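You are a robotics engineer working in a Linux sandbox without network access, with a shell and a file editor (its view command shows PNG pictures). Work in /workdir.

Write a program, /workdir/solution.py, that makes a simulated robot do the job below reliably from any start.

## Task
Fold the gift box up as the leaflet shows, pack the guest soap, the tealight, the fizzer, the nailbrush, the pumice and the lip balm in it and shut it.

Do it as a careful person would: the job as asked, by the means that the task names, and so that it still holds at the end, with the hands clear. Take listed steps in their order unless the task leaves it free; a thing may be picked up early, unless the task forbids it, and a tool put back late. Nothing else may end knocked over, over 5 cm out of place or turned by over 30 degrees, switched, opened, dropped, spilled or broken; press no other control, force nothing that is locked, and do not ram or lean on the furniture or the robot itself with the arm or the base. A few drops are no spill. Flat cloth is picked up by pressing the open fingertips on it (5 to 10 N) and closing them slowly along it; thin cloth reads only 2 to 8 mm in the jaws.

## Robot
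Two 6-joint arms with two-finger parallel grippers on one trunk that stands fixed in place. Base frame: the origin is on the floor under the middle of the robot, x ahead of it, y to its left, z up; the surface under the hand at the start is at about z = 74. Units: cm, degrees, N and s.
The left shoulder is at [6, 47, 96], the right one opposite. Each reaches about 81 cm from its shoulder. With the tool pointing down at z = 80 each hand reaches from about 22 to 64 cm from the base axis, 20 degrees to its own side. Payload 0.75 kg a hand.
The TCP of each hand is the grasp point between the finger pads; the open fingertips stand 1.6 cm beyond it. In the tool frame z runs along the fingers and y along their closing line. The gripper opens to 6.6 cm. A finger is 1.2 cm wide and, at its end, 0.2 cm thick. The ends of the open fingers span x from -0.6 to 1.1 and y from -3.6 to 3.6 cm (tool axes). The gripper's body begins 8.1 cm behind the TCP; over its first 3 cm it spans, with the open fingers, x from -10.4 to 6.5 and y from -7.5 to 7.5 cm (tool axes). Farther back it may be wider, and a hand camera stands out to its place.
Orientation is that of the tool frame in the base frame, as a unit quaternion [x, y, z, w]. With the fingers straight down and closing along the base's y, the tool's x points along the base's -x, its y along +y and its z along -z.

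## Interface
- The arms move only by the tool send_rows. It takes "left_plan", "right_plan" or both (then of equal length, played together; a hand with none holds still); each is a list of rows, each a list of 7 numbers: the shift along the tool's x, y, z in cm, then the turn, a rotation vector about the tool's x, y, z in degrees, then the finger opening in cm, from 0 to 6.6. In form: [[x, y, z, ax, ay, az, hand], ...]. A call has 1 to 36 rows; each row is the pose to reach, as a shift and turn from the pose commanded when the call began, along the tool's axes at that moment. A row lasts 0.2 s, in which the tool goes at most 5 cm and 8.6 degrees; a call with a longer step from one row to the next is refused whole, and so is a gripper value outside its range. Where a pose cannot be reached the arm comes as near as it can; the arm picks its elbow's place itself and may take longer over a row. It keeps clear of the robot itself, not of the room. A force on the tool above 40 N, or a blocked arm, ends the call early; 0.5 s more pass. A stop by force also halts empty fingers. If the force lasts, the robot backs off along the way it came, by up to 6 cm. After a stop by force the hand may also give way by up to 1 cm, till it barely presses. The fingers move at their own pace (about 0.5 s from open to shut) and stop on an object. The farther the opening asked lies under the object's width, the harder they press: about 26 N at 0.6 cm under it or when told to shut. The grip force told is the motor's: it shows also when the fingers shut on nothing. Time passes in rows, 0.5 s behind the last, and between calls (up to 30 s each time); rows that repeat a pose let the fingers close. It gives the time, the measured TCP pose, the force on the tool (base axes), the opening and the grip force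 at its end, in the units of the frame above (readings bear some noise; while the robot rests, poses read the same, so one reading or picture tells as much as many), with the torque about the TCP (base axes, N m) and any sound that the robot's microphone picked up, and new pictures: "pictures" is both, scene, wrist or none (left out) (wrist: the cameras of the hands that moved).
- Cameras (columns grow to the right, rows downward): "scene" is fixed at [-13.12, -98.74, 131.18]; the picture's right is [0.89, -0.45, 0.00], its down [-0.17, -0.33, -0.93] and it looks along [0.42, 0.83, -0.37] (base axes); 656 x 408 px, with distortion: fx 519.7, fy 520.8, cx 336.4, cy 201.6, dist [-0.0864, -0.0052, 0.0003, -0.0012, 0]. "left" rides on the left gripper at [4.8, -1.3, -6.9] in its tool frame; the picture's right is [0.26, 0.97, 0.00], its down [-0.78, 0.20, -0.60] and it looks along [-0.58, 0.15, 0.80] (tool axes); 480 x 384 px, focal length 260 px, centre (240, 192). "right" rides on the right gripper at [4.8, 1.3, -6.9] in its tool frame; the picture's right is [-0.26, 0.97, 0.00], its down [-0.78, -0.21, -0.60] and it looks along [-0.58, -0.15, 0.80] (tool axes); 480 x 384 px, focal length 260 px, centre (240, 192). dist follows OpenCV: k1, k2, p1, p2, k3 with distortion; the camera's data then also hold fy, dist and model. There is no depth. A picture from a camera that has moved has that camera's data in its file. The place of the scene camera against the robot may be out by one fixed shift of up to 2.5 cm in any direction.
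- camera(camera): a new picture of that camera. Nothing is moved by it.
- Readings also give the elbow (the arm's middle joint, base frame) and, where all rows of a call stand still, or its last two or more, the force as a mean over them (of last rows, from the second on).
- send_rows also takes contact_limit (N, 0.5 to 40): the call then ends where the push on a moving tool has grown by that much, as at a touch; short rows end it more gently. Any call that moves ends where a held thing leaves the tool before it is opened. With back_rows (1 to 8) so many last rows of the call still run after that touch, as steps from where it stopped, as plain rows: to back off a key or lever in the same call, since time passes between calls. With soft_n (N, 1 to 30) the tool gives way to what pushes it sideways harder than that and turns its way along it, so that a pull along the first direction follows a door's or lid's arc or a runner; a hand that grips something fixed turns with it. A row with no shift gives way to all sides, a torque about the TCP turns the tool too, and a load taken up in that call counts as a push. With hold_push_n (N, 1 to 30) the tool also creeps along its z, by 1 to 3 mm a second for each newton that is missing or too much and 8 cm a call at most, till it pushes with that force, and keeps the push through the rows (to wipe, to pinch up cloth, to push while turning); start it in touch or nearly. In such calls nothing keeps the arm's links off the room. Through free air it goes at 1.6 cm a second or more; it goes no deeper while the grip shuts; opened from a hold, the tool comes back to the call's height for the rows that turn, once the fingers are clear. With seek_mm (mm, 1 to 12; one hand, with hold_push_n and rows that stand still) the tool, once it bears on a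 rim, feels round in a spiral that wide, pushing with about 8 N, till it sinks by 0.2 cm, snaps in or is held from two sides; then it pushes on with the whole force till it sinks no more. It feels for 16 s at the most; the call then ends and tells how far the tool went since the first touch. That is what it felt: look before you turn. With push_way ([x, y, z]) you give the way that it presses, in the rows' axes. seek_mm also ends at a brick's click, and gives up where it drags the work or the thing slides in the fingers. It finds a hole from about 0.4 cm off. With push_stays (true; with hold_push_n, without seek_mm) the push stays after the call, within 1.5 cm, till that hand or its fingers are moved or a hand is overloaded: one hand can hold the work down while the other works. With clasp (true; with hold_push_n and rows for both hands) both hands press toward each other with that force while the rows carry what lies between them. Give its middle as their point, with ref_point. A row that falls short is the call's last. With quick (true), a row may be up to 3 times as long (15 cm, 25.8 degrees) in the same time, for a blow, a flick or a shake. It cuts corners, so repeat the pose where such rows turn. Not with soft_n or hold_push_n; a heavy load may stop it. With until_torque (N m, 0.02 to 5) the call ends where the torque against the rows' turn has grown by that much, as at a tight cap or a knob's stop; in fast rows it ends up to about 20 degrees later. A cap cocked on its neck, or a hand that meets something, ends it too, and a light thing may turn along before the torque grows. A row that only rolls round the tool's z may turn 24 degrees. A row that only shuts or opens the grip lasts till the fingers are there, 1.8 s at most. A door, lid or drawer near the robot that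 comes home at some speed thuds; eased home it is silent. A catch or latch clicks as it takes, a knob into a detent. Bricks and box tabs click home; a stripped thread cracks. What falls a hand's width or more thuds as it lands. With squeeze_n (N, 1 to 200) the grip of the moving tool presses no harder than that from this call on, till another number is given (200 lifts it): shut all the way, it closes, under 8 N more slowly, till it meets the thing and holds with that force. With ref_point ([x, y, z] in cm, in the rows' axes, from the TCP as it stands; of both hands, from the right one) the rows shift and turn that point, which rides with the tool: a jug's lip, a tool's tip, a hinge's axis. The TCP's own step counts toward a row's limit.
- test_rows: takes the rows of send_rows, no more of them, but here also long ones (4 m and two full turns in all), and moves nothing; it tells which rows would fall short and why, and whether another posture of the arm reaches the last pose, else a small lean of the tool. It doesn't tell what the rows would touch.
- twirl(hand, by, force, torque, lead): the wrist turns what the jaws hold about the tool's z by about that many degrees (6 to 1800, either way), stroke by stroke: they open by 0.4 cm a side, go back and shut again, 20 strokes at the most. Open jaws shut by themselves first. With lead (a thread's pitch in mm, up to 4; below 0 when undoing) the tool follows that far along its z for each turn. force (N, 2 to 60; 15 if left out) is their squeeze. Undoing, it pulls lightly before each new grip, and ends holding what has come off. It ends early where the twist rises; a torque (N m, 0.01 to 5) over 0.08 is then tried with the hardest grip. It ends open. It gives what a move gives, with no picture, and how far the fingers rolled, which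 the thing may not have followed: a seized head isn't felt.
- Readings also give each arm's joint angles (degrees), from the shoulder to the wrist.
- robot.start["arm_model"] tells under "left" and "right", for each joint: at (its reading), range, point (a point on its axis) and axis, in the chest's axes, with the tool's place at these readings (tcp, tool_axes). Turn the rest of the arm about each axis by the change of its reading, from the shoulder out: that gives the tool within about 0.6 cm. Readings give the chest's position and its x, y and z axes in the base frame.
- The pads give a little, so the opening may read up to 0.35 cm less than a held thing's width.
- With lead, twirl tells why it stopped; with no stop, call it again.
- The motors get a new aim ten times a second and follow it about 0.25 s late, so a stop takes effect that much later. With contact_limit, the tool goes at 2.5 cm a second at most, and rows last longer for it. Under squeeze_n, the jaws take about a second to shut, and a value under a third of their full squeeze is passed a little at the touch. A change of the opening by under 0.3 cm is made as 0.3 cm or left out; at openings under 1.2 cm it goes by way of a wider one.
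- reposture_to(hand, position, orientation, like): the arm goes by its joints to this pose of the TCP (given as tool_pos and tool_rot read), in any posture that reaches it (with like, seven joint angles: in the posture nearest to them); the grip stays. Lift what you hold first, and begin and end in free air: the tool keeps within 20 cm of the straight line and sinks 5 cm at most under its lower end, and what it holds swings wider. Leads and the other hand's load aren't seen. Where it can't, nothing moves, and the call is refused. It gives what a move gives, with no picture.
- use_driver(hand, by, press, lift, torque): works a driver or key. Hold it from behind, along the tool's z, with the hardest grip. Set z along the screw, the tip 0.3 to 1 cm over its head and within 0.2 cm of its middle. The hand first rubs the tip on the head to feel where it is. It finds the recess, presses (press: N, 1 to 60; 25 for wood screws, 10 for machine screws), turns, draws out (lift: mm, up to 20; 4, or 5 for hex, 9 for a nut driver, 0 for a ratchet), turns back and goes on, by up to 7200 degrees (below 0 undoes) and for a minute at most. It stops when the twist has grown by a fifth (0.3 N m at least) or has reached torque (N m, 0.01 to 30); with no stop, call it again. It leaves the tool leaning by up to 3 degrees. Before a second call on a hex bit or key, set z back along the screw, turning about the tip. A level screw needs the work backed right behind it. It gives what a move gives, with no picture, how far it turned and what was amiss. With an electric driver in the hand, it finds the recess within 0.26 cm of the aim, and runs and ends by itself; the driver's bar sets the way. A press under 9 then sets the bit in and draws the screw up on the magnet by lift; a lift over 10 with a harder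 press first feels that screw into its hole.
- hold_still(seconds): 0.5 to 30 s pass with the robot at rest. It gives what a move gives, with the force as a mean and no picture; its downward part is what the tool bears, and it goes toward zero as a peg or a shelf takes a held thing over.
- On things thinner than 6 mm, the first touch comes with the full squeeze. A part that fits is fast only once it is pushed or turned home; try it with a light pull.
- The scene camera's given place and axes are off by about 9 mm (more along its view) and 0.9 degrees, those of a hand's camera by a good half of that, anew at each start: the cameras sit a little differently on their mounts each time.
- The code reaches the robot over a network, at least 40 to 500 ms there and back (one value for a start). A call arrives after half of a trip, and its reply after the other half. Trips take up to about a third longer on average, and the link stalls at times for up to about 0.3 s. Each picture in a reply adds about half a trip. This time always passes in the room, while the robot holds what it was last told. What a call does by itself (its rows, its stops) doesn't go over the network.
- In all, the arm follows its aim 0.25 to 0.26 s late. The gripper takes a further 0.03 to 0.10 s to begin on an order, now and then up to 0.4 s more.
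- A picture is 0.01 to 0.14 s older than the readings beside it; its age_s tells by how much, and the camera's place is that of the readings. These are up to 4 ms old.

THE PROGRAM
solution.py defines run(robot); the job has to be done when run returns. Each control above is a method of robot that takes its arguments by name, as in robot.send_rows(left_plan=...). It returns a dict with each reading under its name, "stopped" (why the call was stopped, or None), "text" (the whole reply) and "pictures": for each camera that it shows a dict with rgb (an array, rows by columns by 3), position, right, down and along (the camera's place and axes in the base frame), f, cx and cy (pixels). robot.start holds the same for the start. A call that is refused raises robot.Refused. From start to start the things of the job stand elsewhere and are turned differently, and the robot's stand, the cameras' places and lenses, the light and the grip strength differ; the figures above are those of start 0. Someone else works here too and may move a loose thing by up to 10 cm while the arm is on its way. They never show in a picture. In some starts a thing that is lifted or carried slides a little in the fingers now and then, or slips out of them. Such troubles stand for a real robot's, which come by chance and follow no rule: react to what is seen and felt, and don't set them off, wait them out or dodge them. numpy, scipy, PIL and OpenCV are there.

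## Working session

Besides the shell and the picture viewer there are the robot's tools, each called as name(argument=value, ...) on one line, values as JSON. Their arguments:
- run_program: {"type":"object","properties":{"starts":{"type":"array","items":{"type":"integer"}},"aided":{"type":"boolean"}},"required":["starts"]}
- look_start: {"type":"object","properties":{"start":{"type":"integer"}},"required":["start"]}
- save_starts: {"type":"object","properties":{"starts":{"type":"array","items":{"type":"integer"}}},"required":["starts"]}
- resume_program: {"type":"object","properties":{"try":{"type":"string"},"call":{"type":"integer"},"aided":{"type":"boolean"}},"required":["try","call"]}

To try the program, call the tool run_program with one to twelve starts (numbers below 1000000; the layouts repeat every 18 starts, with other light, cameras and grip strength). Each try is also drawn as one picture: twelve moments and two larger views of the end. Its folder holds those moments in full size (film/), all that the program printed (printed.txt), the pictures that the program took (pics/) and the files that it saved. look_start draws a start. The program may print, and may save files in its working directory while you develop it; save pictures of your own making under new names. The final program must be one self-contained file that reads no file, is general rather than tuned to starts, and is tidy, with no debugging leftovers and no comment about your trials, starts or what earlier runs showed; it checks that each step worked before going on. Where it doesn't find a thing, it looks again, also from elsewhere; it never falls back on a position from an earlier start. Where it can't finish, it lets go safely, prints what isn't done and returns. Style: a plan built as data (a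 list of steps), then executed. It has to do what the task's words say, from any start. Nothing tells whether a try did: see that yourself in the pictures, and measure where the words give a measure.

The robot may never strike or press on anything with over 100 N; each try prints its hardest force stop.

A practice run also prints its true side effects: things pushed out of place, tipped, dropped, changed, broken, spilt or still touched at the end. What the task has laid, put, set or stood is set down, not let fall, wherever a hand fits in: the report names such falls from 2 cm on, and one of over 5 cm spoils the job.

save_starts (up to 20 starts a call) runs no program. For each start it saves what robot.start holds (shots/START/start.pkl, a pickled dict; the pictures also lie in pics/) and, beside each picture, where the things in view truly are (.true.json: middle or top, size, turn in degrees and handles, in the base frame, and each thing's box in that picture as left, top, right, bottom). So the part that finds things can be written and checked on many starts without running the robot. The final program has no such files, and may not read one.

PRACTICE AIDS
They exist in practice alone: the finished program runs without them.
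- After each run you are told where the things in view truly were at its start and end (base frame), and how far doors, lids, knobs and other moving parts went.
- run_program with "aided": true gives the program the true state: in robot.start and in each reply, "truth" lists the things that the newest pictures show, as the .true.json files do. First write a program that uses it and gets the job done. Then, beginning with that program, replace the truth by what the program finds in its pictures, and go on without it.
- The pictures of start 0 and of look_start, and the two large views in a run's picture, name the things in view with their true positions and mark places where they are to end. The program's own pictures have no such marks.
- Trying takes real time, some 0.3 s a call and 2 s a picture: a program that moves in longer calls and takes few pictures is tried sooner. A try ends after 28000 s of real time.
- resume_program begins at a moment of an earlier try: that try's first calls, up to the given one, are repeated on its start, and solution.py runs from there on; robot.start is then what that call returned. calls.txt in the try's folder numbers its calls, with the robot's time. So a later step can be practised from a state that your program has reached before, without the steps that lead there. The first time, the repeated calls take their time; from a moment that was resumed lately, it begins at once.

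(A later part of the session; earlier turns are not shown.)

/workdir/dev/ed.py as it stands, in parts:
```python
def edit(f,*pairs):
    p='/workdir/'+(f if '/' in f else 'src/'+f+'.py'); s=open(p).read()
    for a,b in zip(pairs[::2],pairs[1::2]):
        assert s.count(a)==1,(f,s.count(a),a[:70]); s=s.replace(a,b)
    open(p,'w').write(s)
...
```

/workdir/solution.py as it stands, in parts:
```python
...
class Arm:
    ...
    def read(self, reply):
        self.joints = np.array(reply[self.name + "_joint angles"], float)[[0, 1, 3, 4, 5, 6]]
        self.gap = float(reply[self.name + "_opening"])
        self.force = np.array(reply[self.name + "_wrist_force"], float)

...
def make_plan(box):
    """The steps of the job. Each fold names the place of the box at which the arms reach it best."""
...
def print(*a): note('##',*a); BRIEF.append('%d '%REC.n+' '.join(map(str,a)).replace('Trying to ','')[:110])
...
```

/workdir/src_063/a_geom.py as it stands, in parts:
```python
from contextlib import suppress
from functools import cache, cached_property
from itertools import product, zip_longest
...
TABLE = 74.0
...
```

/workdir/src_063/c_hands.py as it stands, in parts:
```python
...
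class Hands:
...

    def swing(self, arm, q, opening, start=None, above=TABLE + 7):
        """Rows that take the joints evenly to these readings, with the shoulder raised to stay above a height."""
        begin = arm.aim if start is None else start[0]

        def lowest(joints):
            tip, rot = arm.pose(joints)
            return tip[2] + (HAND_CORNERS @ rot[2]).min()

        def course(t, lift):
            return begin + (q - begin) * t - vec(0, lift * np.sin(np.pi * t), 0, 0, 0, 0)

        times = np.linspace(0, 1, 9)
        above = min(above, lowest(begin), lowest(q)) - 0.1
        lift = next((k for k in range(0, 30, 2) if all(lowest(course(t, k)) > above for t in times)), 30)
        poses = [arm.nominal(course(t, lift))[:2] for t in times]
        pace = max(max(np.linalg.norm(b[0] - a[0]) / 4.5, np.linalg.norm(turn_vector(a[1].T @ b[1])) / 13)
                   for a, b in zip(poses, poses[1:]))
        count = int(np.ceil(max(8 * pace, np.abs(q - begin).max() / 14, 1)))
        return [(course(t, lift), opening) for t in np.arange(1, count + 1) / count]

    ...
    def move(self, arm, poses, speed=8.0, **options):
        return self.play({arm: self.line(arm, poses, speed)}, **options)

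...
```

```bash
cd /workdir && cat src/g_survey.py; sed -n 1,100p src/g_table.py; sed -n 140,200p src/g_table.py
```

```text
# ---------------------------------------------------------------- the flat blank and the calibration

def blank_samples():
    """Points on the flat blank's outline, with the ways out of it and along it."""
    blank = Box((0, 0, 0))
    beyond = EDGE_POINTS + 0.6 * EDGE_OUTWARD + blank.point(0, 0)
    eye = blank.point(0, 6, 1000)
    keep = (EDGE_POINTS[:, 2] > CARD / 2) & np.isinf(shoot(blank, eye, beyond - eye)[0])
    return EDGE_POINTS[keep], EDGE_OUTWARD[keep], EDGE_ALONG[keep]


def finger_samples():
    """Points on the outline of the open fingers, from the fingertips, with the ways out of it and along it."""
    samples = []
    for m in (1, -1):
        for a, b, out, count in (((0.87, 3.56, 1.6), (1.63, 5.04, -2), (1, 0, 0.3), 12),
                                 ((-0.07, 3.27, 1.6), (0.87, 3.27, 1.6), (0, -1, 0), 6),
                                 ((-1.68, 3.71, -3), (-0.07, 3.27, 1.6), (0, -1, 0), 12)):
            a, b, out = (np.array(v) * (1, m, 1) for v in (a, b, out))
            samples += [(a + (b - a) * t - TIP, out, b - a) for t in np.linspace(0.15, 0.85, count)]
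    return np.array(samples).transpose(1, 0, 2)


HIGH_ABOVE = vec(42, 0, 1000)
BLANK_EDGE = blank_samples()
FINGER_EDGE = finger_samples()


def on_table(place, points):
    """Points of the box's axes in the base frame; place is its x, y and turn."""
    return points @ rot_z(place[2]).T + (place[0], place[1], TABLE)


def trace_blank(view, place):
    """Fit the blank's outline to one picture. Gives the share of it that fits and the edge points found."""
    points, outward, along = BLANK_EDGE
    origin = rot_z(place[2]).T @ (view.camera[0] - (place[0], place[1], TABLE)), rot_z(place[2]).T @ view.camera[1]
    pivot = origin[0] + origin[1][:, 2] * origin[0][2] / max(-origin[1][2, 2], 0.5)

    def camera(x):
        return pivot + turn(x[3:]) @ (origin[0] - pivot) + x[:3], turn(x[3:]) @ origin[1]

    x = np.zeros(6)
    for window in (30, 22, 15, 10, 6, 4, 3):
        pixels, normals = view.across(points, outward, along, camera(x))
        found, offset = view.card_edges(pixels, normals, window)
        if found.sum() < 20:
            return 0.0, None
        target = (pixels + normals * offset[:, None])[found]

        def miss(values):
            return np.sum((view.project(points[found], camera(values)) - target) * normals[found], 1)

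        x, _ = solve(miss, x, 0, vec(2, 2, 1.5, 5, 5, 5), 2.0, window / 5)
    good = np.abs(miss(x)) < 1.0
    shown = np.all([view.lookup(view.hidden, pixels + k * normals, 1.0) < 0.1 for k in (-4, 4)], 0)
    return good.sum() / max(shown.sum(), 40), (points[found][good], target[good], normals[found][good])


def trace_fingers(views):
    """The edge points of the open fingers in an arm's pictures, or None."""
    view, arm = views[0], views[0].arm
    green = np.mean([v.rgb[..., 1] for v in views], 0)
    points, outward, along = FINGER_EDGE
    place, axes = arm.mount()
    best = 0, None
    for guess in [vec(0, 0, 0)] + [vec(x, y, 0) for x in (-0.6, 0.6) for y in (-0.5, 0.5)]:
        x = guess
        for window in (40, 30, 20, 10, 6, 4):
            pixels, normals = view.across(points, outward, along, (place + x, axes))
            steps = np.arange(-window, window + 0.01, 0.5)
            level = view.lookup(green, pixels[:, None] + normals[:, None] * steps[None, :, None], 50.0)
            rise = (level[:, 4:] - level[:, :-4]) * (level[:, :-4] < 90)
            peak = np.clip(rise.argmax(1), 2, rise.shape[1] - 3)
            weight = np.maximum(np.take_along_axis(rise, peak[:, None] + np.arange(-2, 3), 1), 1e-3)
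            target = pixels + normals * (steps[peak + 2] + weight @ np.arange(-1, 1.1, 0.5) / weight.sum(1))[:, None]
            found = weight.max(1) > 20

            def miss(values):
                return np.sum((view.project(points, (place + values, axes)) - target) * normals, 1) * found

            x, _ = solve(miss, x, 0, vec(0.6, 0.6, 0.6), 1.0, window / 6)
        good = found & (np.abs(miss(x)) < 1.0)
        if good.sum() > best[0]:
            best = good.sum(), (points[good], target[good], normals[good])
    return best[1] if best[0] > 0.6 * len(points) else None


def adjust(arms, place, traced, fingers):
    """Fit both arms' calibration and the blank's place to all traced pictures. Gives the place and each miss."""
    size = len(CALIBRATION_SPREAD)

    def misses(x):
        own = dict(zip(arms, x[3:].reshape(-1, size)))
        parts = [np.sum((view.project(on_table(x, points), view.arm.camera(view.joints, own[view.arm])) - target)
                        * normals, 1) for view, (points, target, normals) in traced]
        return parts + [2 * np.sum((view.project(points, view.arm.mount(own[view.arm])) - target) * normals, 1)
                        for view, (points, target, normals) in fingers]

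    x = np.concatenate([place] + [arm.calibration for arm in arms])
    mean = np.concatenate([place, np.zeros(size * len(arms))])
    spread = np.concatenate([vec(10, 10, 20)] + [CALIBRATION_SPREAD] * len(arms))
    for reach in (40, 10, 3):
        x, _ = solve(lambda values: np.concatenate(misses(values)), x, mean, spread, 4.0, reach, 2)
    for arm, values in zip(arms, x[3:].reshape(-1, size)):
        arm.calibration = values
    return x[:3], [float(np.sqrt(np.mean(part ** 2))) for part in misses(x)[:len(traced)]]


def survey_postures(arm, place, count):
    """Well spread postures, on the arm's own side, from which its camera sees much of the blank's outline."""
    rng = np.random.default_rng(0)
    middle = on_table(place, vec(0, 6, 0))
    tries = 1500
    tips = middle + rng.uniform((-14, 8, 9), (6, 22, 22), (tries, 3)) * (1, -arm.sign, 1)
    rots = np.array([leaning(arm.sign * a, b, c) for a, b, c in rng.uniform((-10, 0, -180), (130, 55, 180), (tries, 3))])
    q, margin = arm.reach(tips, rots)
    corners = tips[:, None] + HAND_CORNERS @ rots.transpose(0, 2, 1)
    fit = ((margin > 8) & (np.abs(q[:, 3]) < 70) & (corners[..., 2].min(1) > TABLE + 7) & (corners[..., 0].min(1) > 21)
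           & (corners[..., 0].max(1) < 54) & ((-arm.sign * (corners[..., 1] - middle[1])).min(1) > 5))
    eyes, axes = map(np.array, zip(*map(arm.camera, q[fit])))
    rim = on_table(place, BLANK_EDGE[0])
    useful = np.sum(in_sight(eyes, axes, rim) & (cdist(eyes, rim) < 48), 1)
    q = q[fit][np.argsort(useful)[::-1][:max(fit.sum() // 3, 3 * count)]]
    chosen = [q[0]]
    while len(chosen) < count:
        apart = np.linalg.norm((q[:, None] - np.array(chosen)) / vec(12, 12, 20, 18, 14, 70), axis=2).min(1)
        chosen.append(q[apart.argmax()])
    return sorted(chosen, key=lambda joints: joints[5])


def survey(hands):
    """Find the flat blank and calibrate both arms and their cameras on it. Gives its place and the views."""
    start = hands.robot.start["pictures"]
    evidence = sum(view.card_map() for view in [View(start["scene"])] + [View(start[a.name], a) for a in hands.arms])
    places = [match_box(evidence, Box((42, 0, angle)), HIGH_ABOVE, 30, 60) for angle in (0, 180)]
    postures = {arm: survey_postures(arm, places[0], 7) for arm in hands.arms}
    for arm in hands.arms:
        hands.anchor(arm)
    views = []
    for k in range(7):
        hands.play({arm: hands.swing(arm, postures[arm][k], WIDE_OPEN) for arm in hands.arms}, 2, pictures="wrist")
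        views += [hands.view(arm) for arm in hands.arms]
    maps = [view.card_map() for view in views]
    options = []
    for place in places:
        traces = [trace_blank(view, match_box(m, Box(place), HIGH_ABOVE, 9, 15)) for view, m in zip(views, maps)]
        options.append((sum(share for share, _ in traces), place, traces))
    _, place, traces = max(options, key=lambda option: option[0])
    traced = [(view, edge) for view, (share, edge) in zip(views, traces) if share > 0.6]
    fingers = [(views[k], trace_fingers(views[k::2])) for k in (0, 1)]
    place, misses = adjust(hands.arms, place, traced, [f for f in fingers if f[1] is not None])
    if len(traced) < 6 or np.median(misses) > 1.5:
        raise Failed("the flat box is not made out")
    for view in views:
        view.camera = view.arm.camera(view.joints)
    return place, views


# ---------------------------------------------------------------- the table and the things on it

class Ware(NamedTuple):
    """A thing to pack: its size, the radius of its corners, the height of its straight sides, and how its
    middle looks against the table (redder, bluer, lighter, rougher)."""
    size: tuple
    corner: float
    sides: float
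    looks: tuple

    @property
    def round(self):
        return 2 * self.corner >= self.size[0]

    def rim(self):
        """Points round it, seen from above, and the way out at each."""
        out = np.array([(cos(a), sin(a), 0) for a in np.arange(5, 360, 10.0)])
        core = vec(*self.size[:2], 0) / 2 - (self.corner, self.corner, 0)
        points = np.sign(out) * core + self.corner * out
        if self.round:
            return points, out
        flat = [(way * (core + self.corner) + t * core * (1 - np.abs(way)), way) for t in np.linspace(-0.9, 0.9, 7)
                for way in (vec(1, 0, 0), vec(-1, 0, 0), vec(0, 1, 0), vec(0, -1, 0))]
        return np.concatenate([np.array(flat).transpose(1, 0, 2), [points[4::9], out[4::9]]], 1)

    def block(self, place):
        return vec(*place[:2], TABLE + self.size[2] / 2), rot_z(place[2]), vec(*self.size) / 2


WARES = {"guest soap": Ware((5.2, 3.5, 1.8), 0.6, 1.6, (0.03, 0.2, -0.03, 0.06)),
         "tealight": Ware((3.8, 3.8, 1.6), 1.9, 1.6, (0.07, -0.72, -0.01, 0.03)),
         "fizzer": Ware((4.0, 4.0, 1.8), 2.0, 1.7, (0.27, 0.21, -0.22, 0.02)),
         "nailbrush": Ware((5.4, 2.8, 1.9), 0.4, 0.8, (0.0, 0.0, -0.3, 0.13)),
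         "pumice": Ware((5.0, 3.2, 1.8), 0.6, 1.6, (-0.01, 0.05, -0.28, 0.03)),
         "lip balm": Ware((4.0, 4.0, 1.8), 2.0, 1.7, (0.02, 0.1, -0.07, 0.09))}
CELL = 0.4


def traits(view):
    """How red, how blue, how light and how rough each pixel is."""
    red, green, blue = np.log(cv2.GaussianBlur(view.rgb.astype(np.float32), (0, 0), 0.7) + 6).transpose(2, 0, 1)
    rough = cv2.GaussianBlur((green - cv2.GaussianBlur(green, (0, 0), 2)) ** 2, (0, 0), 1.5)
    return red - green, blue - green, green, np.sqrt(np.maximum(rough, 0))


def disc_mean(image, known, inner, outer):
    """The mean of the known cells in a ring round each cell."""
    steps = np.arange(-12, 13) * CELL
    radius = np.hypot(*np.meshgrid(steps, steps))
    ring = ((radius >= inner) & (radius < outer)).astype(np.float32)
    return cv2.filter2D(image * known, -1, ring) / np.maximum(cv2.filter2D(1.0 * known, -1, ring), 0.4 * ring.sum())


class Chart:
    """The table from above at some height, as views show it: each cell's traits against those of the bare table."""

    def __init__(self, views, height, edge):
        self.x, self.y = np.meshgrid(np.arange(14, 92, CELL), np.arange(-66, 66, CELL), indexing="ij")
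        points = np.dstack([self.x, self.y, np.full(self.x.shape, TABLE + height)])
        total, weights = np.zeros((5, *self.x.shape)), np.zeros(self.x.shape)
        for view in views:
            pixels = view.project(points)
            steep = (view.camera[0][2] - TABLE) / np.linalg.norm(points - view.camera[0], axis=-1)
            shown = (view.lookup(view.hidden, pixels, 1.0) < 0.1) & (steep > 0.55)
            values = np.array([view.lookup(image, pixels) for image in (*traits(view), view.card)])
            bare = shown & (values[4] < 0.1) & (self.x > edge + 1) & (self.x < edge + 34)
            if bare.sum() > 200:
                total += (values - np.median(values[:, bare], 1)[:, None, None]) * shown * steep ** 3
                weights += shown * steep ** 3
        self.traits, self.known = total[:4] / np.maximum(weights, 1e-6), weights > 0
        self.card = total[4] > 0.15 * weights

    def at(self, image, points):
        cells = (points[..., :2] - (self.x[0, 0], self.y[0, 0])) / CELL
        return map_coordinates(image, np.moveaxis(cells, -1, 0), order=1)

    def near_edge(self):
        """The x at which the table begins: the last line across that parts unlike looks all along."""
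        free = self.known & ~self.card & (np.abs(self.y) < 45)
        steps = np.minimum(np.abs(self.traits[:3, 3:73] - self.traits[:3, :70]).T @ (15, 10, 3), 1).T
        lines = np.array([np.median(step[cells]) if cells.sum() > 40 else 0
                          for step, cells in zip(steps, free[3:] & free[:-3])])
        return self.x[np.flatnonzero(lines >= 0.7 * lines.max())[-1], 0] + CELL / 2

    def leaflet(self, edge):
        """The leaflet as a block that leans back: the best straight foot line with white paper behind it."""
        paper = np.clip(self.traits[1] / 0.08, 0, 1)
        along = np.linspace(-20, 20, 21)
        x, y = (part.ravel() for part in np.meshgrid(np.arange(edge + 25, 90, CELL), np.arange(-35, 36, 1.0)))
        best = -np.inf, None
        for angle in range(-24, 25, 2):
            def mean(behind, offsets):
                ways = np.array([(behind, offset, 0) for offset in offsets]) @ rot_z(angle).T
                return self.at(paper, np.column_stack([x, y])[:, None] + ways[:, :2]).mean(1)

            score = mean(1, along) + mean(2.5, along) - mean(-0.7, along) - mean(-2, along) - 0.2 * mean(1, (-23, 23))
            best = max(best, (score.max(), (x[score.argmax()], y[score.argmax()], angle)), key=lambda option: option[0])
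        x, y, angle = best[1]

def covered(view, points):
    """How surely a view shows something else than card round each point, from -1 to 1."""
    disc = np.array([(r * cos(a), r * sin(a), 0) for r in (0.6, 1.2) for a in range(0, 360, 45)])
    return -view.lookup(view.evidence, view.project(points[..., None, :] + disc)).mean(-1)


def find_inside(view, name, box, blocks):
    """The place of a thing that a view shows on the floor of the box, clear of some blocks."""
    cells = np.array([box.point(x, y, CARD + 1.6) for x in np.arange(-7.5, 7.6, 0.5) for y in np.arange(-5, 6.1, 0.5)])
    cells = cells[(distance(cells, blocks) > 1.2) & (covered(view, cells) > 0.85)]
    return {name: fit_ware(view, WARES[name], np.median(cells, 0), 1.4, TABLE + CARD)[0]} if len(cells) else {}


def fit_ware(view, ware, near, reach, floor=TABLE):
    """The place of a thing, within reach of a guess, at which its edges show best, and the share of them that do."""
    slopes = np.array([np.gradient(image * weight) for image, weight in zip(traits(view), (3, 3, 1))])
    tensor = [cv2.GaussianBlur(np.sum(slopes[:, i] * slopes[:, k], 0), (0, 0), 0.8) for i, k in ((1, 1), (0, 1), (0, 0))]
    rim, out = ware.rim()

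    def shown(centres, angle):
        points, ways = rim @ rot_z(angle).T + (*centres.mean(0), floor), out @ rot_z(angle).T
        front = np.sum(ways * (view.camera[0] - points), 1) > 0.15 * (view.camera[0][2] - floor)
        points = np.concatenate([points + ware.sides * UP, points[front] + 0.15 * UP])
        ways = np.concatenate([ways, ways[front]])
        u, v = view.across(points, ways, np.cross(UP, ways))[1].T
        pixels = view.project(points + np.pad(centres - centres.mean(0), ((0, 0), (0, 1)))[:, None])
        xx, xy, yy = (view.lookup(part, pixels) for part in tensor)
        square = np.sqrt(np.maximum((xx - yy) * (u * u - v * v) + 4 * xy * u * v, 0))
        free = view.lookup(view.hidden, pixels, 1.0) < 0.1
        return np.sum(np.tanh(square / 0.06) * free, 1) / np.maximum(free.sum(1), 0.6 * len(points))

    place, share = vec(*near[:2], 0), 0.0
    for span, step, spin in ((reach, 0.2, np.arange(0, 180, 10)), (0.21, 0.07, np.arange(-7.5, 8, 2.5))):
        centres = place[:2] + np.array(list(product(np.arange(-span, span + 0.01, step), repeat=2)))
        angles = [0.0] if ware.round else place[2] + spin
        shares = np.array([shown(centres, angle) for angle in angles])
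        i, k = np.unravel_index(shares.argmax(), shares.shape)
        place, share = vec(*centres[k], angles[i]), shares[i, k]
    return place, share
```

```bash
cd /workdir && python - <<'EOF'
exec(open('dev/ed.py').read())
edit('src/a_geom.py','''from contextlib import suppress
''','''"""Fold the gift box, pack six things in it and shut it.

The flat blank serves to calibrate both arms and their cameras. From then on a model of the box is fitted to the
hand cameras' pictures after each move. One hand holds the card down while a finger of the other bends each crease
so far that it springs back to about square. The steps are listed in make_plan.
"""
from contextlib import suppress
''')
edit('src/c_hands.py','''    def swing(self, arm, q, opening, start=None, above=TABLE + 7):
        """Rows that take the joints evenly to these readings, with the shoulder raised to stay above a height."""
        begin = arm.aim if start is None else start[0]
''','''    def swing(self, arm, q, opening, above=TABLE + 7):
        """Rows that take the joints evenly to these readings, with the shoulder raised to stay above a height."""
        begin = arm.aim
''')
EOF
cat src/*.py > solution.py; python -m pyflakes solution.py 2>&1 | head; python -c "
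import solution; print('ok')"; cat dev/dry.py | head -30; timeout 550 python dev/dry.py 3 2>&1 | tail -8; rm -rf src_064; cp -r src src_064
```

```text
python3.13: No module named pyflakes
ok
# dry run of the plan on an ideal robot with the true layouts; perception is replaced by expectation
import os
os.environ['OMP_NUM_THREADS']=os.environ['OPENBLAS_NUM_THREADS']='1'
exec(open('/workdir/dev/env.py').read())
import io,contextlib,traceback,time
from multiprocessing import Pool
LAY=pickle.load(open('/workdir/dev/layouts.pkl','rb')); TAB=pickle.load(open('/workdir/dev/tables.pkl','rb'))
class Fake:
    class Refused(Exception): pass
    def __init__(s): s.hands=None; s.rows=0; s.pics=0; s.start=s.reply(); s.item=0
    def reply(s,**k):
        r={'stopped':None,'text':'heard: click, click','time':s.rows*0.2,'pictures':{}}
        for i,n in enumerate(('left','right')):
            a=s.hands.arms[i] if s.hands else None
            r[n+'_joint angles']=np.insert(a.aim if a else vec(30,10,80,0,80,0),2,0); r[n+'_opening']=max(a.opening,s.item) if a else 6.6; r[n+'_wrist_force']=[0,0,0]
        return r
    def send_rows(s,**k):
        s.rows+=len(k.get('left_plan') or k['right_plan'])+4
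        return s.reply()
    def __getattr__(s,k): return s.reply
CW=carry_ware
def one(k):
    t0=time.time(); f=Fake(); hands=Hands(f); f.hands=hands; b=Bench(hands); T=LAY[k]; g=T['gift box']; out=[]
    b.box=Box((*g['centre'][:2],g['yaw'])); b.edge,lf=TAB[k]; ax=lf[1]@rot_y(30); b.leaflet=((lf[0]-10*lf[1][:,0])*(1,1,0)+74*UP+ax@(9,0,16),ax,vec(9.3,21.6,17))
    b.wares={n:vec(*T[n]['centre'][:2],0 if WARES[n].round else T[n]['yaw']) if n in T else vec(50,-42,10) for n in WARES}
    def view(arm): f.pics+=1
    hands.view=view
    def glance(arm,search=False):
        f.pics+=1; a=b.box.angles; new={}
        for n,d in b.doubts.items():
3 (43,5,164) e27 0.27|t 0.75|f 0.75|n 0.96|p 0.62|lb 0.77|shut 0.83  T863 P83 cpu27
```

run_program(starts=[62,63,64,65,66,67,68,69,70,71,72,73])

```text
start 62: the program ran to its end; ended at 1179 s after 473 calls; force stops 0; side effects: none; picture: runs/064_start62/film.png
truly, at the start (base frame, cm): gift box middle [37.6, 5.9, 74.1], turned 166.0 degrees; guest soap middle [27.7, 30.7, 74.9], turned 89.0 degrees; gift box inside top [37.5, 5.7, 74.3], turned 166.0 degrees; tealight middle [36.4, 30.5, 74.8], turned -51.0 degrees; fizzer middle [48.4, 28.8, 74.9], turned 172.0 degrees; nailbrush middle [30.0, -31.1, 74.9], turned -46.0 degrees; pumice middle [45.1, -37.0, 74.9], turned 58.0 degrees; lip balm middle [53.5, -43.9, 74.9], turned 80.0 degrees; gift box lid middle [33.1, -12.6, 74.1], turned to 0.0 degrees (shut 90.0, open 0.0); gift box lid flap middle [31.0, -21.1, 74.1], turned to 0.0 degrees (shut 90.0, open 0.0); gift box back wall middle [35.3, -3.6, 74.1], turned to -0.0 degrees (shut 90.0, open 0.0); gift box right lid wing middle [22.8, -10.4, 74.1], turned to 0.0 degrees (shut 90.0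, open 0.0); gift box left lid wing middle [43.2, -15.4, 74.1], turned to 0.0 degrees (shut 90.0, open 0.0); gift box right back ear middle [24.1, -0.8, 74.1], turned to 0.0 degrees (shut 90.0, open 0.0); gift box left back ear middle [46.4, -6.3, 74.1], turned to 0.0 degrees (shut 90.0, open 0.0); gift box right side middle [26.4, 8.6, 74.1], turned to 0.0 degrees (shut 90.0, open 0.0)
truly, at the end (base frame, cm): gift box middle [41.0, 0.3, 74.1], turned -178.0 degrees; guest soap middle [45.2, -2.4, 75.2], turned 90.0 degrees; gift box inside top [41.0, 0.2, 74.3], turned -178.0 degrees; tealight middle [35.4, 2.7, 75.1], turned -65.0 degrees; fizzer middle [39.3, 3.0, 75.2], turned 21.0 degrees; nailbrush middle [40.8, -2.9, 75.2], turned 92.0 degrees; pumice middle [36.1, -2.8, 75.2], turned 92.0 degrees; lip balm middle [45.5, 3.5, 75.2], turned -112.0 degrees; gift box wall top middle [40.7, 7.4, 78.9], turned to 81.7 degrees (shut 90.0, open 0.0); gift box front wall middle [40.7, 7.8, 76.5], turned to 89.4 degrees (shut 90.0, open 0.0); gift box back wall middle [41.2, -7.2, 76.5], turned to 87.5 degrees (shut 90.0, open 0.0); gift box inner wall middle [40.7, 7.1, 76.6], turned to 97.3 degrees (shut 90.0, open 0.0); gift box right back ear middle [34.7, -7.0, 76.5], turned to 89.4 degrees (shut 90.0, open 0.0); gift box lid flap middle [40.7, 6.6, 76.3], turned to 84.5 degrees (shut 90.0, open 0.0); gift box left back ear middle [47.7, -6.5, 76.4], turned to 89.5 degrees (shut 90.0, open 0.0); gift box lid middle [41.0, -0.4, 78.5], turned to 95.2 degrees (shut 90.0, open 0.0)
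truly, parts that move: gift box lid turns from 90 (shut) to 0 (open) degrees: 0 at the start, -2.9 to 95.2 on the way, 95.2 at the end; gift box lid flap turns from 90 (shut) to 0 (open) degrees: 0 at the start, 0 to 127.4 on the way, 84.5 at the end; gift box back wall turns from 90 (shut) to 0 (open) degrees: -0 at the start, -0.5 to 90.6 on the way, 87.5 at the end; gift box right lid wing turns from 90 (shut) to 0 (open) degrees: 0 at the start, 0 to 171.9 on the way, 89.2 at the end; gift box left lid wing turns from 90 (shut) to 0 (open) degrees: 0 at the start, 0 to 172 on the way, 95.2 at the end; gift box right back ear turns from 90 (shut) to 0 (open) degrees: 0 at the start, -78.9 to 164.1 on the way, 89.4 at the end; gift box left back ear turns from 90 (shut) to 0 (open) degrees: 0 at the start, -78.4 to 164.2 on the way, 89.5 at the end; gift box right side turns from 90 (shut) to 0 (open) degrees: 0 at the start, 0 to 161.4 on the way, 89.9 at the end
Trying to fold the near wing of the lid: the right wing stays flat.
Trying to pack the lip balm: the lip balm is not in the fingers.
The box is folded, packed and shut.

start 63: the program ran to its end; ended at 1215 s after 476 calls; force stops 0; side effects: none; picture: runs/064_start63/film.png
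truly, at the start (base frame, cm): gift box middle [44.5, -4.4, 74.1], turned 3.0 degrees; guest soap middle [66.4, 21.2, 74.9], turned 10.0 degrees; gift box inside top [44.5, -4.3, 74.3], turned 3.0 degrees; tealight middle [25.5, 22.1, 74.8], turned 41.0 degrees; fizzer middle [30.2, 35.8, 74.9], turned -24.0 degrees; nailbrush middle [48.6, -41.5, 74.9], turned -21.0 degrees; pumice middle [46.7, -35.0, 74.9], turned 10.0 degrees; lip balm middle [56.9, -35.1, 74.9], turned 30.0 degrees; gift box left lid wing middle [32.9, 14.3, 74.1], turned to 0.0 degrees (shut 90.0, open 0.0); gift box left back ear middle [32.4, 4.6, 74.1], turned to 0.0 degrees (shut 90.0, open 0.0); gift box left front ear middle [33.6, -15.1, 74.1], turned to -0.0 degrees (shut 90.0, open 0.0); gift box lid middle [43.4, 14.6, 74.1], turned to 0.0 degrees (shut 90.0, open 0.0); gift box back wall middle [43.9, 5.3, 74.1], turned to -0.0 degrees (shut 90.0, open 0.0); gift box inner wall middle [45.3, -19.5, 74.1], turned to 0.0 degrees (shut 90.0, open 0.0); gift box wall top middle [45.2, -16.9, 74.1], turned to -0.0 degrees (shut 90.0, open 0.0); gift box front wall middle [45.0, -14.2, 74.1], turned to -0.0 degrees (shut 90.0, open 0.0)
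truly, at the end (base frame, cm): gift box inside top [38.5, 0.4, 74.3], turned -1.0 degrees; gift box wall top middle [38.4, -6.9, 78.9], turned to 84.3 degrees (shut 90.0, open 0.0); gift box back wall middle [38.6, 7.7, 76.5], turned to 87.8 degrees (shut 90.0, open 0.0); gift box front wall middle [38.4, -7.2, 76.5], turned to 89.4 degrees (shut 90.0, open 0.0); gift box inner wall middle [38.4, -6.5, 76.6], turned to 94.8 degrees (shut 90.0, open 0.0); gift box lid middle [38.5, 0.9, 78.5], turned to 95.0 degrees (shut 90.0, open 0.0)
truly, parts that move: gift box left lid wing turns from 90 (shut) to 0 (open) degrees: 0 at the start, 0 to 172 on the way, 88.9 at the end; gift box left back ear turns from 90 (shut) to 0 (open) degrees: 0 at the start, -78.9 to 153 on the way, 89.8 at the end; gift box left front ear turns from 90 (shut) to 0 (open) degrees: -0 at the start, -78.9 to 166.8 on the way, 89.6 at the end; gift box lid turns from 90 (shut) to 0 (open) degrees: 0 at the start, -1.7 to 95 on the way, 95 at the end; gift box back wall turns from 90 (shut) to 0 (open) degrees: -0 at the start, -0.1 to 90.6 on the way, 87.8 at the end; gift box inner wall turns from 90 (shut) to 0 (open) degrees: 0 at the start, -0.6 to 109.7 on the way, 94.8 at the end; gift box wall top turns from 90 (shut) to 0 (open) degrees: -0 at the start, -0.6 to 98.7 on the way, 84.3 at the end; gift box front wall turns from 90 (shut) to 0 (open) degrees: -0 at the start, -0 to 90.9 on the way, 89.4 at the end
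Trying to fold the near wing of the lid: the left wing stays flat.
The box is folded, packed and shut.

start 64: the program ran to its end; ended at 1146 s after 425 calls; force stops 0; side effects: none; picture: runs/064_start64/film.png
truly, at the start (base frame, cm): gift box middle [33.7, -1.3, 74.1], turned -160.0 degrees; gift box inside top [33.7, -1.5, 74.3], turned -160.0 degrees; tealight middle [40.0, 23.4, 74.8], turned 177.0 degrees; fizzer middle [46.4, 22.3, 74.9], turned -62.0 degrees; nailbrush middle [34.4, -38.4, 74.9], turned -28.0 degrees; pumice middle [53.3, -33.5, 74.9], turned -71.0 degrees; lip balm middle [44.8, -44.4, 74.9], turned -175.0 degrees; gift box left front ear middle [41.1, 11.9, 74.1], turned to -0.0 degrees (shut 90.0, open 0.0); gift box wall top middle [29.5, 10.4, 74.1], turned to -0.0 degrees (shut 90.0, open 0.0); gift box front wall middle [30.4, 7.9, 74.1], turned to -0.0 degrees (shut 90.0, open 0.0); gift box inner wall middle [28.6, 12.9, 74.1], turned to 0.0 degrees (shut 90.0, open 0.0); gift box left side middle [44.5, 2.5, 74.1], turned to 0.0 degrees (shut 90.0, open 0.0); gift box left back ear middle [47.8, -6.6, 74.1], turned to 0.0 degrees (shut 90.0, open 0.0); gift box lid flap middle [43.1, -27.5, 74.1], turned to 0.0 degrees (shut 90.0, open 0.0); gift box lid middle [40.1, -19.3, 74.1], turned to 0.0 degrees (shut 90.0, open 0.0); gift box right lid wing middle [30.3, -23.1, 74.1], turned to 0.0 degrees (shut 90.0, open 0.0)
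truly, at the end (base frame, cm): gift box middle [37.6, -7.4, 74.1], turned -176.0 degrees; guest soap middle [42.1, -9.4, 75.2], turned -87.0 degrees; gift box inside top [37.6, -7.5, 74.3], turned -176.0 degrees; tealight middle [31.9, -5.2, 75.1], turned 149.0 degrees; fizzer middle [36.4, -4.9, 75.2], turned -149.0 degrees; nailbrush middle [37.6, -10.4, 75.2], turned -86.0 degrees; pumice middle [32.9, -10.6, 75.2], turned 93.0 degrees; lip balm middle [41.4, -4.0, 75.2], turned 27.0 degrees; gift box back wall middle [38.1, -14.9, 76.5], turned to 87.5 degrees (shut 90.0, open 0.0); gift box left back ear middle [44.5, -14.0, 76.5], turned to 89.4 degrees (shut 90.0, open 0.0); gift box right back ear middle [31.5, -14.9, 76.5], turned to 89.4 degrees (shut 90.0, open 0.0); gift box lid middle [37.6, -8.1, 78.5], turned to 95.2 degrees (shut 90.0, open 0.0); gift box left lid wing middle [46.2, -7.3, 76.7], turned to 92.2 degrees (shut 90.0, open 0.0); gift box left side middle [46.7, -6.8, 76.5], turned to 89.9 degrees (shut 90.0, open 0.0); gift box right lid wing middle [28.9, -8.4, 76.7], turned to 89.7 degrees (shut 90.0, open 0.0); gift box right side middle [28.4, -8.0, 76.5], turned to 89.8 degrees (shut 90.0, open 0.0)
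truly, parts that move: gift box left front ear turns from 90 (shut) to 0 (open) degrees: -0 at the start, -78.5 to 165 on the way, 89.6 at the end; gift box wall top turns from 90 (shut) to 0 (open) degrees: -0 at the start, -0.2 to 98.7 on the way, 80.5 at the end; gift box front wall turns from 90 (shut) to 0 (open) degrees: -0 at the start, -0 to 90.6 on the way, 89.5 at the end; gift box inner wall turns from 90 (shut) to 0 (open) degrees: 0 at the start, 0 to 109.8 on the way, 98.5 at the end; gift box left side turns from 90 (shut) to 0 (open) degrees: 0 at the start, 0 to 160.9 on the way, 89.9 at the end; gift box left back ear turns from 90 (shut) to 0 (open) degrees: 0 at the start, -78.5 to 158.4 on the way, 89.4 at the end; gift box lid flap turns from 90 (shut) to 0 (open) degrees: 0 at the start, 0 to 122.8 on the way, 84.4 at the end; gift box lid turns from 90 (shut) to 0 (open) degrees: 0 at the start, -1.9 to 95.2 on the way, 95.2 at the end
The box is folded, packed and shut.

start 65: the program ran to its end; ended at 1089 s after 446 calls; force stops 0; side effects: none; picture: runs/064_start65/film.png
truly, at the start (base frame, cm): gift box middle [40.6, -0.1, 74.1], turned -154.0 degrees; guest soap middle [36.4, 24.0, 74.9], turned 142.0 degrees; gift box inside top [40.6, -0.3, 74.3], turned -154.0 degrees; tealight middle [47.5, 29.8, 74.8], turned 31.0 degrees; fizzer middle [37.1, 36.1, 74.9], turned 37.0 degrees; nailbrush middle [40.8, -44.1, 74.9], turned 126.0 degrees; pumice middle [48.2, -37.9, 74.9], turned 135.0 degrees; lip balm middle [35.6, -31.2, 74.9], turned -57.0 degrees; gift box wall top middle [35.1, 11.1, 74.1], turned to -0.0 degrees (shut 90.0, open 0.0); gift box front wall middle [36.3, 8.7, 74.1], turned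 to -0.0 degrees (shut 90.0, open 0.0); gift box inner wall middle [34.0, 13.5, 74.1], turned to 0.0 degrees (shut 90.0, open 0.0); gift box left front ear middle [46.5, 13.9, 74.1], turned to -0.0 degrees (shut 90.0, open 0.0); gift box right back ear middle [34.5, -13.9, 74.1], turned to 0.0 degrees (shut 90.0, open 0.0); gift box left side middle [50.9, 4.9, 74.1], turned to 0.0 degrees (shut 90.0, open 0.0); gift box right front ear middle [25.9, 3.8, 74.1], turned to -0.0 degrees (shut 90.0, open 0.0); gift box right side middle [30.2, -5.2, 74.1], turned to 0.0 degrees (shut 90.0, open 0.0)
truly, at the end (base frame, cm): gift box middle [40.1, 1.0, 74.1], turned -179.0 degrees; guest soap middle [44.9, -2.2, 75.2], turned -90.0 degrees; gift box inside top [40.1, 0.8, 74.3], turned -179.0 degrees; tealight middle [34.1, 3.4, 75.1], turned 17.0 degrees; fizzer middle [38.4, 2.9, 75.2], turned -115.0 degrees; nailbrush middle [39.8, -2.2, 75.2], turned -88.0 degrees; pumice middle [35.1, -2.6, 75.2], turned -89.0 degrees; lip balm middle [44.8, 4.5, 75.2], turned -82.0 degrees; gift box wall top middle [39.9, 8.1, 78.9], turned to 82.1 degrees (shut 90.0, open 0.0); gift box front wall middle [39.9, 8.4, 76.5], turned to 89.4 degrees (shut 90.0, open 0.0); gift box inner wall middle [39.9, 7.7, 76.6], turned to 96.9 degrees (shut 90.0, open 0.0); gift box back wall middle [40.2, -6.5, 76.5], turned to 87.5 degrees (shut 90.0, open 0.0); gift box lid flap middle [39.9, 7.2, 76.3], turned to 84.4 degrees (shut 90.0, open 0.0); gift box right back ear middle [33.8, -6.3, 76.5], turned to 89.5 degrees (shut 90.0, open 0.0); gift box left back ear middle [46.7, -6.0, 76.4], turned to 89.5 degrees (shut 90.0, open 0.0); gift box lid middle [40.1, 0.3, 78.5], turned to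 95.2 degrees (shut 90.0, open 0.0)
truly, parts that move: gift box wall top turns from 90 (shut) to 0 (open) degrees: -0 at the start, -1.1 to 98.4 on the way, 82.1 at the end; gift box front wall turns from 90 (shut) to 0 (open) degrees: -0 at the start, -0 to 90.6 on the way, 89.4 at the end; gift box inner wall turns from 90 (shut) to 0 (open) degrees: 0 at the start, -0.8 to 109.5 on the way, 96.9 at the end; gift box left front ear turns from 90 (shut) to 0 (open) degrees: -0 at the start, -78.7 to 150.7 on the way, 89.6 at the end; gift box right back ear turns from 90 (shut) to 0 (open) degrees: 0 at the start, -78.9 to 162.8 on the way, 89.5 at the end; gift box left side turns from 90 (shut) to 0 (open) degrees: 0 at the start, 0 to 160.9 on the way, 91.1 at the end; gift box right front ear turns from 90 (shut) to 0 (open) degrees: -0 at the start, -78.9 to 161.1 on the way, 89.6 at the end; gift box right side turns from 90 (shut) to 0 (open) degrees: 0 at the start, 0 to 161.6 on the way, 90.8 at the end
Trying to pack the pumice: the pumice is not in the fingers.
The box is folded, packed and shut.

start 66: the program ran to its end; ended at 1086 s after 451 calls; force stops 0; side effects: none; picture: runs/064_start66/film.png
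truly, at the start (base frame, cm): gift box middle [43.9, 0.7, 74.1], turned 27.0 degrees; guest soap middle [59.8, 27.6, 74.9], turned -12.0 degrees; gift box inside top [43.8, 0.9, 74.3], turned 27.0 degrees; tealight middle [47.8, 32.7, 74.8], turned -120.0 degrees; fizzer middle [40.1, 36.8, 74.9], turned 67.0 degrees; nailbrush middle [47.6, -35.4, 74.9], turned -120.0 degrees; pumice middle [34.0, -40.3, 74.9], turned 164.0 degrees; lip balm middle [36.2, -29.7, 74.9], turned 48.0 degrees; gift box lid middle [35.3, 17.7, 74.1], turned to 0.0 degrees (shut 90.0, open 0.0); gift box left lid wing middle [25.8, 13.3, 74.1], turned to 0.0 degrees (shut 90.0, open 0.0); gift box back wall middle [39.5, 9.5, 74.1], turned to -0.0 degrees (shut 90.0, open 0.0); gift box left back ear middle [29.3, 4.2, 74.1], turned to 0.0 degrees (shut 90.0, open 0.0); gift box left front ear middle [38.1, -13.4, 74.1], turned to -0.0 degrees (shut 90.0, open 0.0); gift box lid flap middle [31.4, 25.6, 74.1], turned to 0.0 degrees (shut 90.0, open 0.0); gift box left side middle [33.6, -4.5, 74.1], turned to 0.0 degrees (shut 90.0, open 0.0); gift box right lid wing middle [44.6, 22.7, 74.1], turned to 0.0 degrees (shut 90.0, open 0.0)
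truly, at the end (base frame, cm): gift box wall top middle [37.1, -14.3, 78.9], turned to 79.9 degrees (shut 90.0, open 0.0); gift box front wall middle [37.1, -14.7, 76.5], turned to 89.5 degrees (shut 90.0, open 0.0); gift box inner wall middle [37.1, -14.0, 76.7], turned to 99.1 degrees (shut 90.0, open 0.0); gift box lid middle [37.0, -6.5, 78.5], turned to 95.2 degrees (shut 90.0, open 0.0); gift box right side middle [46.2, -7.1, 76.5], turned to 89.7 degrees (shut 90.0, open 0.0); gift box left side middle [27.9, -7.4, 76.5], turned to 90.8 degrees (shut 90.0, open 0.0); gift box left lid wing middle [28.2, -6.9, 76.7], turned to 88.8 degrees (shut 90.0, open 0.0)
truly, parts that move: gift box lid turns from 90 (shut) to 0 (open) degrees: 0 at the start, -1.1 to 95.2 on the way, 95.2 at the end; gift box left lid wing turns from 90 (shut) to 0 (open) degrees: 0 at the start, 0 to 172 on the way, 88.8 at the end; gift box back wall turns from 90 (shut) to 0 (open) degrees: -0 at the start, -0.3 to 90.6 on the way, 87.5 at the end; gift box left back ear turns from 90 (shut) to 0 (open) degrees: 0 at the start, -78.9 to 171.9 on the way, 89.5 at the end; gift box left front ear turns from 90 (shut) to 0 (open) degrees: -0 at the start, -78.9 to 166.3 on the way, 89.6 at the end; gift box lid flap turns from 90 (shut) to 0 (open) degrees: 0 at the start, 0 to 118.3 on the way, 84.4 at the end; gift box left side turns from 90 (shut) to 0 (open) degrees: 0 at the start, 0 to 161.3 on the way, 90.8 at the end; gift box right lid wing turns from 90 (shut) to 0 (open) degrees: 0 at the start, 0 to 172 on the way, 91.9 at the end
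Trying to fold the near wing of the lid: the left wing stays flat.
The box is folded, packed and shut.

start 67: the program ran to its end; ended at 1023 s after 425 calls; force stops 0; side effects: none; picture: runs/064_start67/film.png
truly, at the start (base frame, cm): gift box middle [47.9, 3.4, 74.1], turned 160.0 degrees; guest soap middle [40.4, 25.6, 74.9], turned -45.0 degrees; gift box inside top [47.8, 3.2, 74.3], turned 160.0 degrees; tealight middle [42.7, 32.4, 74.8], turned 81.0 degrees; fizzer middle [59.2, 23.1, 74.9], turned 1.0 degrees; nailbrush middle [66.3, -44.6, 74.9], turned 17.0 degrees; pumice middle [68.4, -20.2, 74.9], turned 47.0 degrees; lip balm middle [66.2, -36.1, 74.9], turned 142.0 degrees; gift box right front ear middle [40.5, 16.7, 74.1], turned to -0.0 degrees (shut 90.0, open 0.0); gift box right side middle [37.1, 7.3, 74.1], turned to 0.0 degrees (shut 90.0, open 0.0); gift box front wall middle [51.2, 12.6, 74.1], turned to -0.0 degrees (shut 90.0, open 0.0); gift box wall top middle [52.1, 15.1, 74.1], turned to -0.0 degrees (shut 90.0, open 0.0); gift box inner wall middle [53.0, 17.6, 74.1], turned to 0.0 degrees (shut 90.0, open 0.0); gift box right back ear middle [33.7, -1.8, 74.1], turned to 0.0 degrees (shut 90.0, open 0.0); gift box back wall middle [44.5, -5.8, 74.1], turned to -0.0 degrees (shut 90.0, open 0.0); gift box left front ear middle [62.1, 8.8, 74.1], turned to -0.0 degrees (shut 90.0, open 0.0)
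truly, at the end (base frame, cm): gift box middle [39.1, -4.0, 74.1], turned -176.0 degrees; guest soap middle [43.9, -6.3, 75.2], turned 94.0 degrees; gift box inside top [39.1, -4.2, 74.3], turned -176.0 degrees; tealight middle [33.2, -1.7, 75.1], turned 53.0 degrees; fizzer middle [37.8, -1.2, 75.2], turned 142.0 degrees; nailbrush middle [39.0, -6.4, 75.2], turned -87.0 degrees; pumice middle [34.3, -7.6, 75.2], turned -86.0 degrees; lip balm middle [43.1, -0.6, 75.2], turned 173.0 degrees; gift box back wall middle [39.6, -11.5, 76.5], turned to 87.5 degrees (shut 90.0, open 0.0); gift box right back ear middle [33.1, -11.5, 76.5], turned to 89.4 degrees (shut 90.0, open 0.0); gift box left back ear middle [46.0, -10.6, 76.4], turned to 89.5 degrees (shut 90.0, open 0.0); gift box lid middle [39.2, -4.7, 78.5], turned to 95.2 degrees (shut 90.0, open 0.0); gift box wall top middle [38.6, 3.1, 78.9], turned to 80.5 degrees (shut 90.0, open 0.0); gift box right lid wing middle [30.4, -5.1, 76.7], turned to 88.8 degrees (shut 90.0, open 0.0); gift box left lid wing middle [47.8, -3.9, 76.7], turned to 90.9 degrees (shut 90.0, open 0.0); gift box front wall middle [38.6, 3.4, 76.5], turned to 89.5 degrees (shut 90.0, open 0.0)
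truly, parts that move: gift box right front ear turns from 90 (shut) to 0 (open) degrees: -0 at the start, -78.9 to 170.7 on the way, 89.6 at the end; gift box right side turns from 90 (shut) to 0 (open) degrees: 0 at the start, 0 to 161.3 on the way, 90.2 at the end; gift box front wall turns from 90 (shut) to 0 (open) degrees: -0 at the start, -0 to 91.2 on the way, 89.5 at the end; gift box wall top turns from 90 (shut) to 0 (open) degrees: -0 at the start, -0 to 98.7 on the way, 80.5 at the end; gift box inner wall turns from 90 (shut) to 0 (open) degrees: 0 at the start, -1 to 109.8 on the way, 98.5 at the end; gift box right back ear turns from 90 (shut) to 0 (open) degrees: 0 at the start, -78.9 to 167.1 on the way, 89.4 at the end; gift box back wall turns from 90 (shut) to 0 (open) degrees: -0 at the start, -0.1 to 90.6 on the way, 87.5 at the end; gift box left front ear turns from 90 (shut) to 0 (open) degrees: -0 at the start, -77.4 to 155.4 on the way, 89.6 at the end
Trying to pack the guest soap: the guest soap is not in the fingers.
The box is folded, packed and shut.

start 68: the program ran to its end; ended at 1162 s after 469 calls; force stops 0; side effects: none; picture: runs/064_start68/film.png
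truly, at the start (base frame, cm): gift box middle [45.6, 9.4, 74.1], turned 164.0 degrees; guest soap middle [55.0, 50.1, 74.9], turned -63.0 degrees; gift box inside top [45.5, 9.2, 74.3], turned 164.0 degrees; tealight middle [59.1, 28.1, 74.8], turned 160.0 degrees; fizzer middle [45.0, 35.1, 74.9], turned -40.0 degrees; nailbrush middle [53.5, -43.7, 74.9], turned 31.0 degrees; pumice middle [74.4, -30.0, 74.9], turned -125.0 degrees; lip balm middle [37.3, -35.9, 74.9], turned 52.0 degrees; gift box right lid wing middle [30.1, -6.3, 74.1], turned to 0.0 degrees (shut 90.0, open 0.0); gift box lid middle [40.3, -8.9, 74.1], turned to 0.0 degrees (shut 90.0, open 0.0); gift box lid flap middle [37.8, -17.4, 74.1], turned to 0.0 degrees (shut 90.0, open 0.0); gift box back wall middle [42.9, 0.0, 74.1], turned to -0.0 degrees (shut 90.0, open 0.0); gift box right back ear middle [31.8, 3.2, 74.1], turned to 0.0 degrees (shut 90.0, open 0.0); gift box left lid wing middle [50.3, -12.1, 74.1], turned to 0.0 degrees (shut 90.0, open 0.0); gift box right side middle [34.5, 12.6, 74.1], turned to 0.0 degrees (shut 90.0, open 0.0); gift box right front ear middle [37.3, 22.1, 74.1], turned to -0.0 degrees (shut 90.0, open 0.0)
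truly, at the end (base frame, cm): gift box middle [37.8, -7.0, 74.1], turned -176.0 degrees; guest soap middle [42.7, -9.5, 75.2], turned 95.0 degrees; gift box inside top [37.8, -7.2, 74.3], turned -176.0 degrees; tealight middle [32.0, -4.6, 75.1], turned 100.0 degrees; fizzer middle [36.6, -4.4, 75.2], turned -98.0 degrees; nailbrush middle [37.7, -9.8, 75.2], turned 93.0 degrees; pumice middle [33.0, -10.4, 75.2], turned 94.0 degrees; lip balm middle [41.7, -3.6, 75.2], turned -37.0 degrees; gift box back wall middle [38.3, -14.5, 76.5], turned to 87.5 degrees (shut 90.0, open 0.0); gift box left back ear middle [44.7, -13.7, 76.4], turned to 89.5 degrees (shut 90.0, open 0.0); gift box right back ear middle [31.8, -14.5, 76.5], turned to 89.4 degrees (shut 90.0, open 0.0); gift box lid middle [37.8, -7.7, 78.5], turned to 95.3 degrees (shut 90.0, open 0.0); gift box left lid wing middle [46.6, -6.9, 76.7], turned to 88.8 degrees (shut 90.0, open 0.0); gift box right lid wing middle [29.1, -8.1, 76.7], turned to 87.9 degrees (shut 90.0, open 0.0); gift box left side middle [46.9, -6.4, 76.5], turned to 91.6 degrees (shut 90.0, open 0.0); gift box right side middle [28.7, -7.6, 76.5], turned to 89.7 degrees (shut 90.0, open 0.0)
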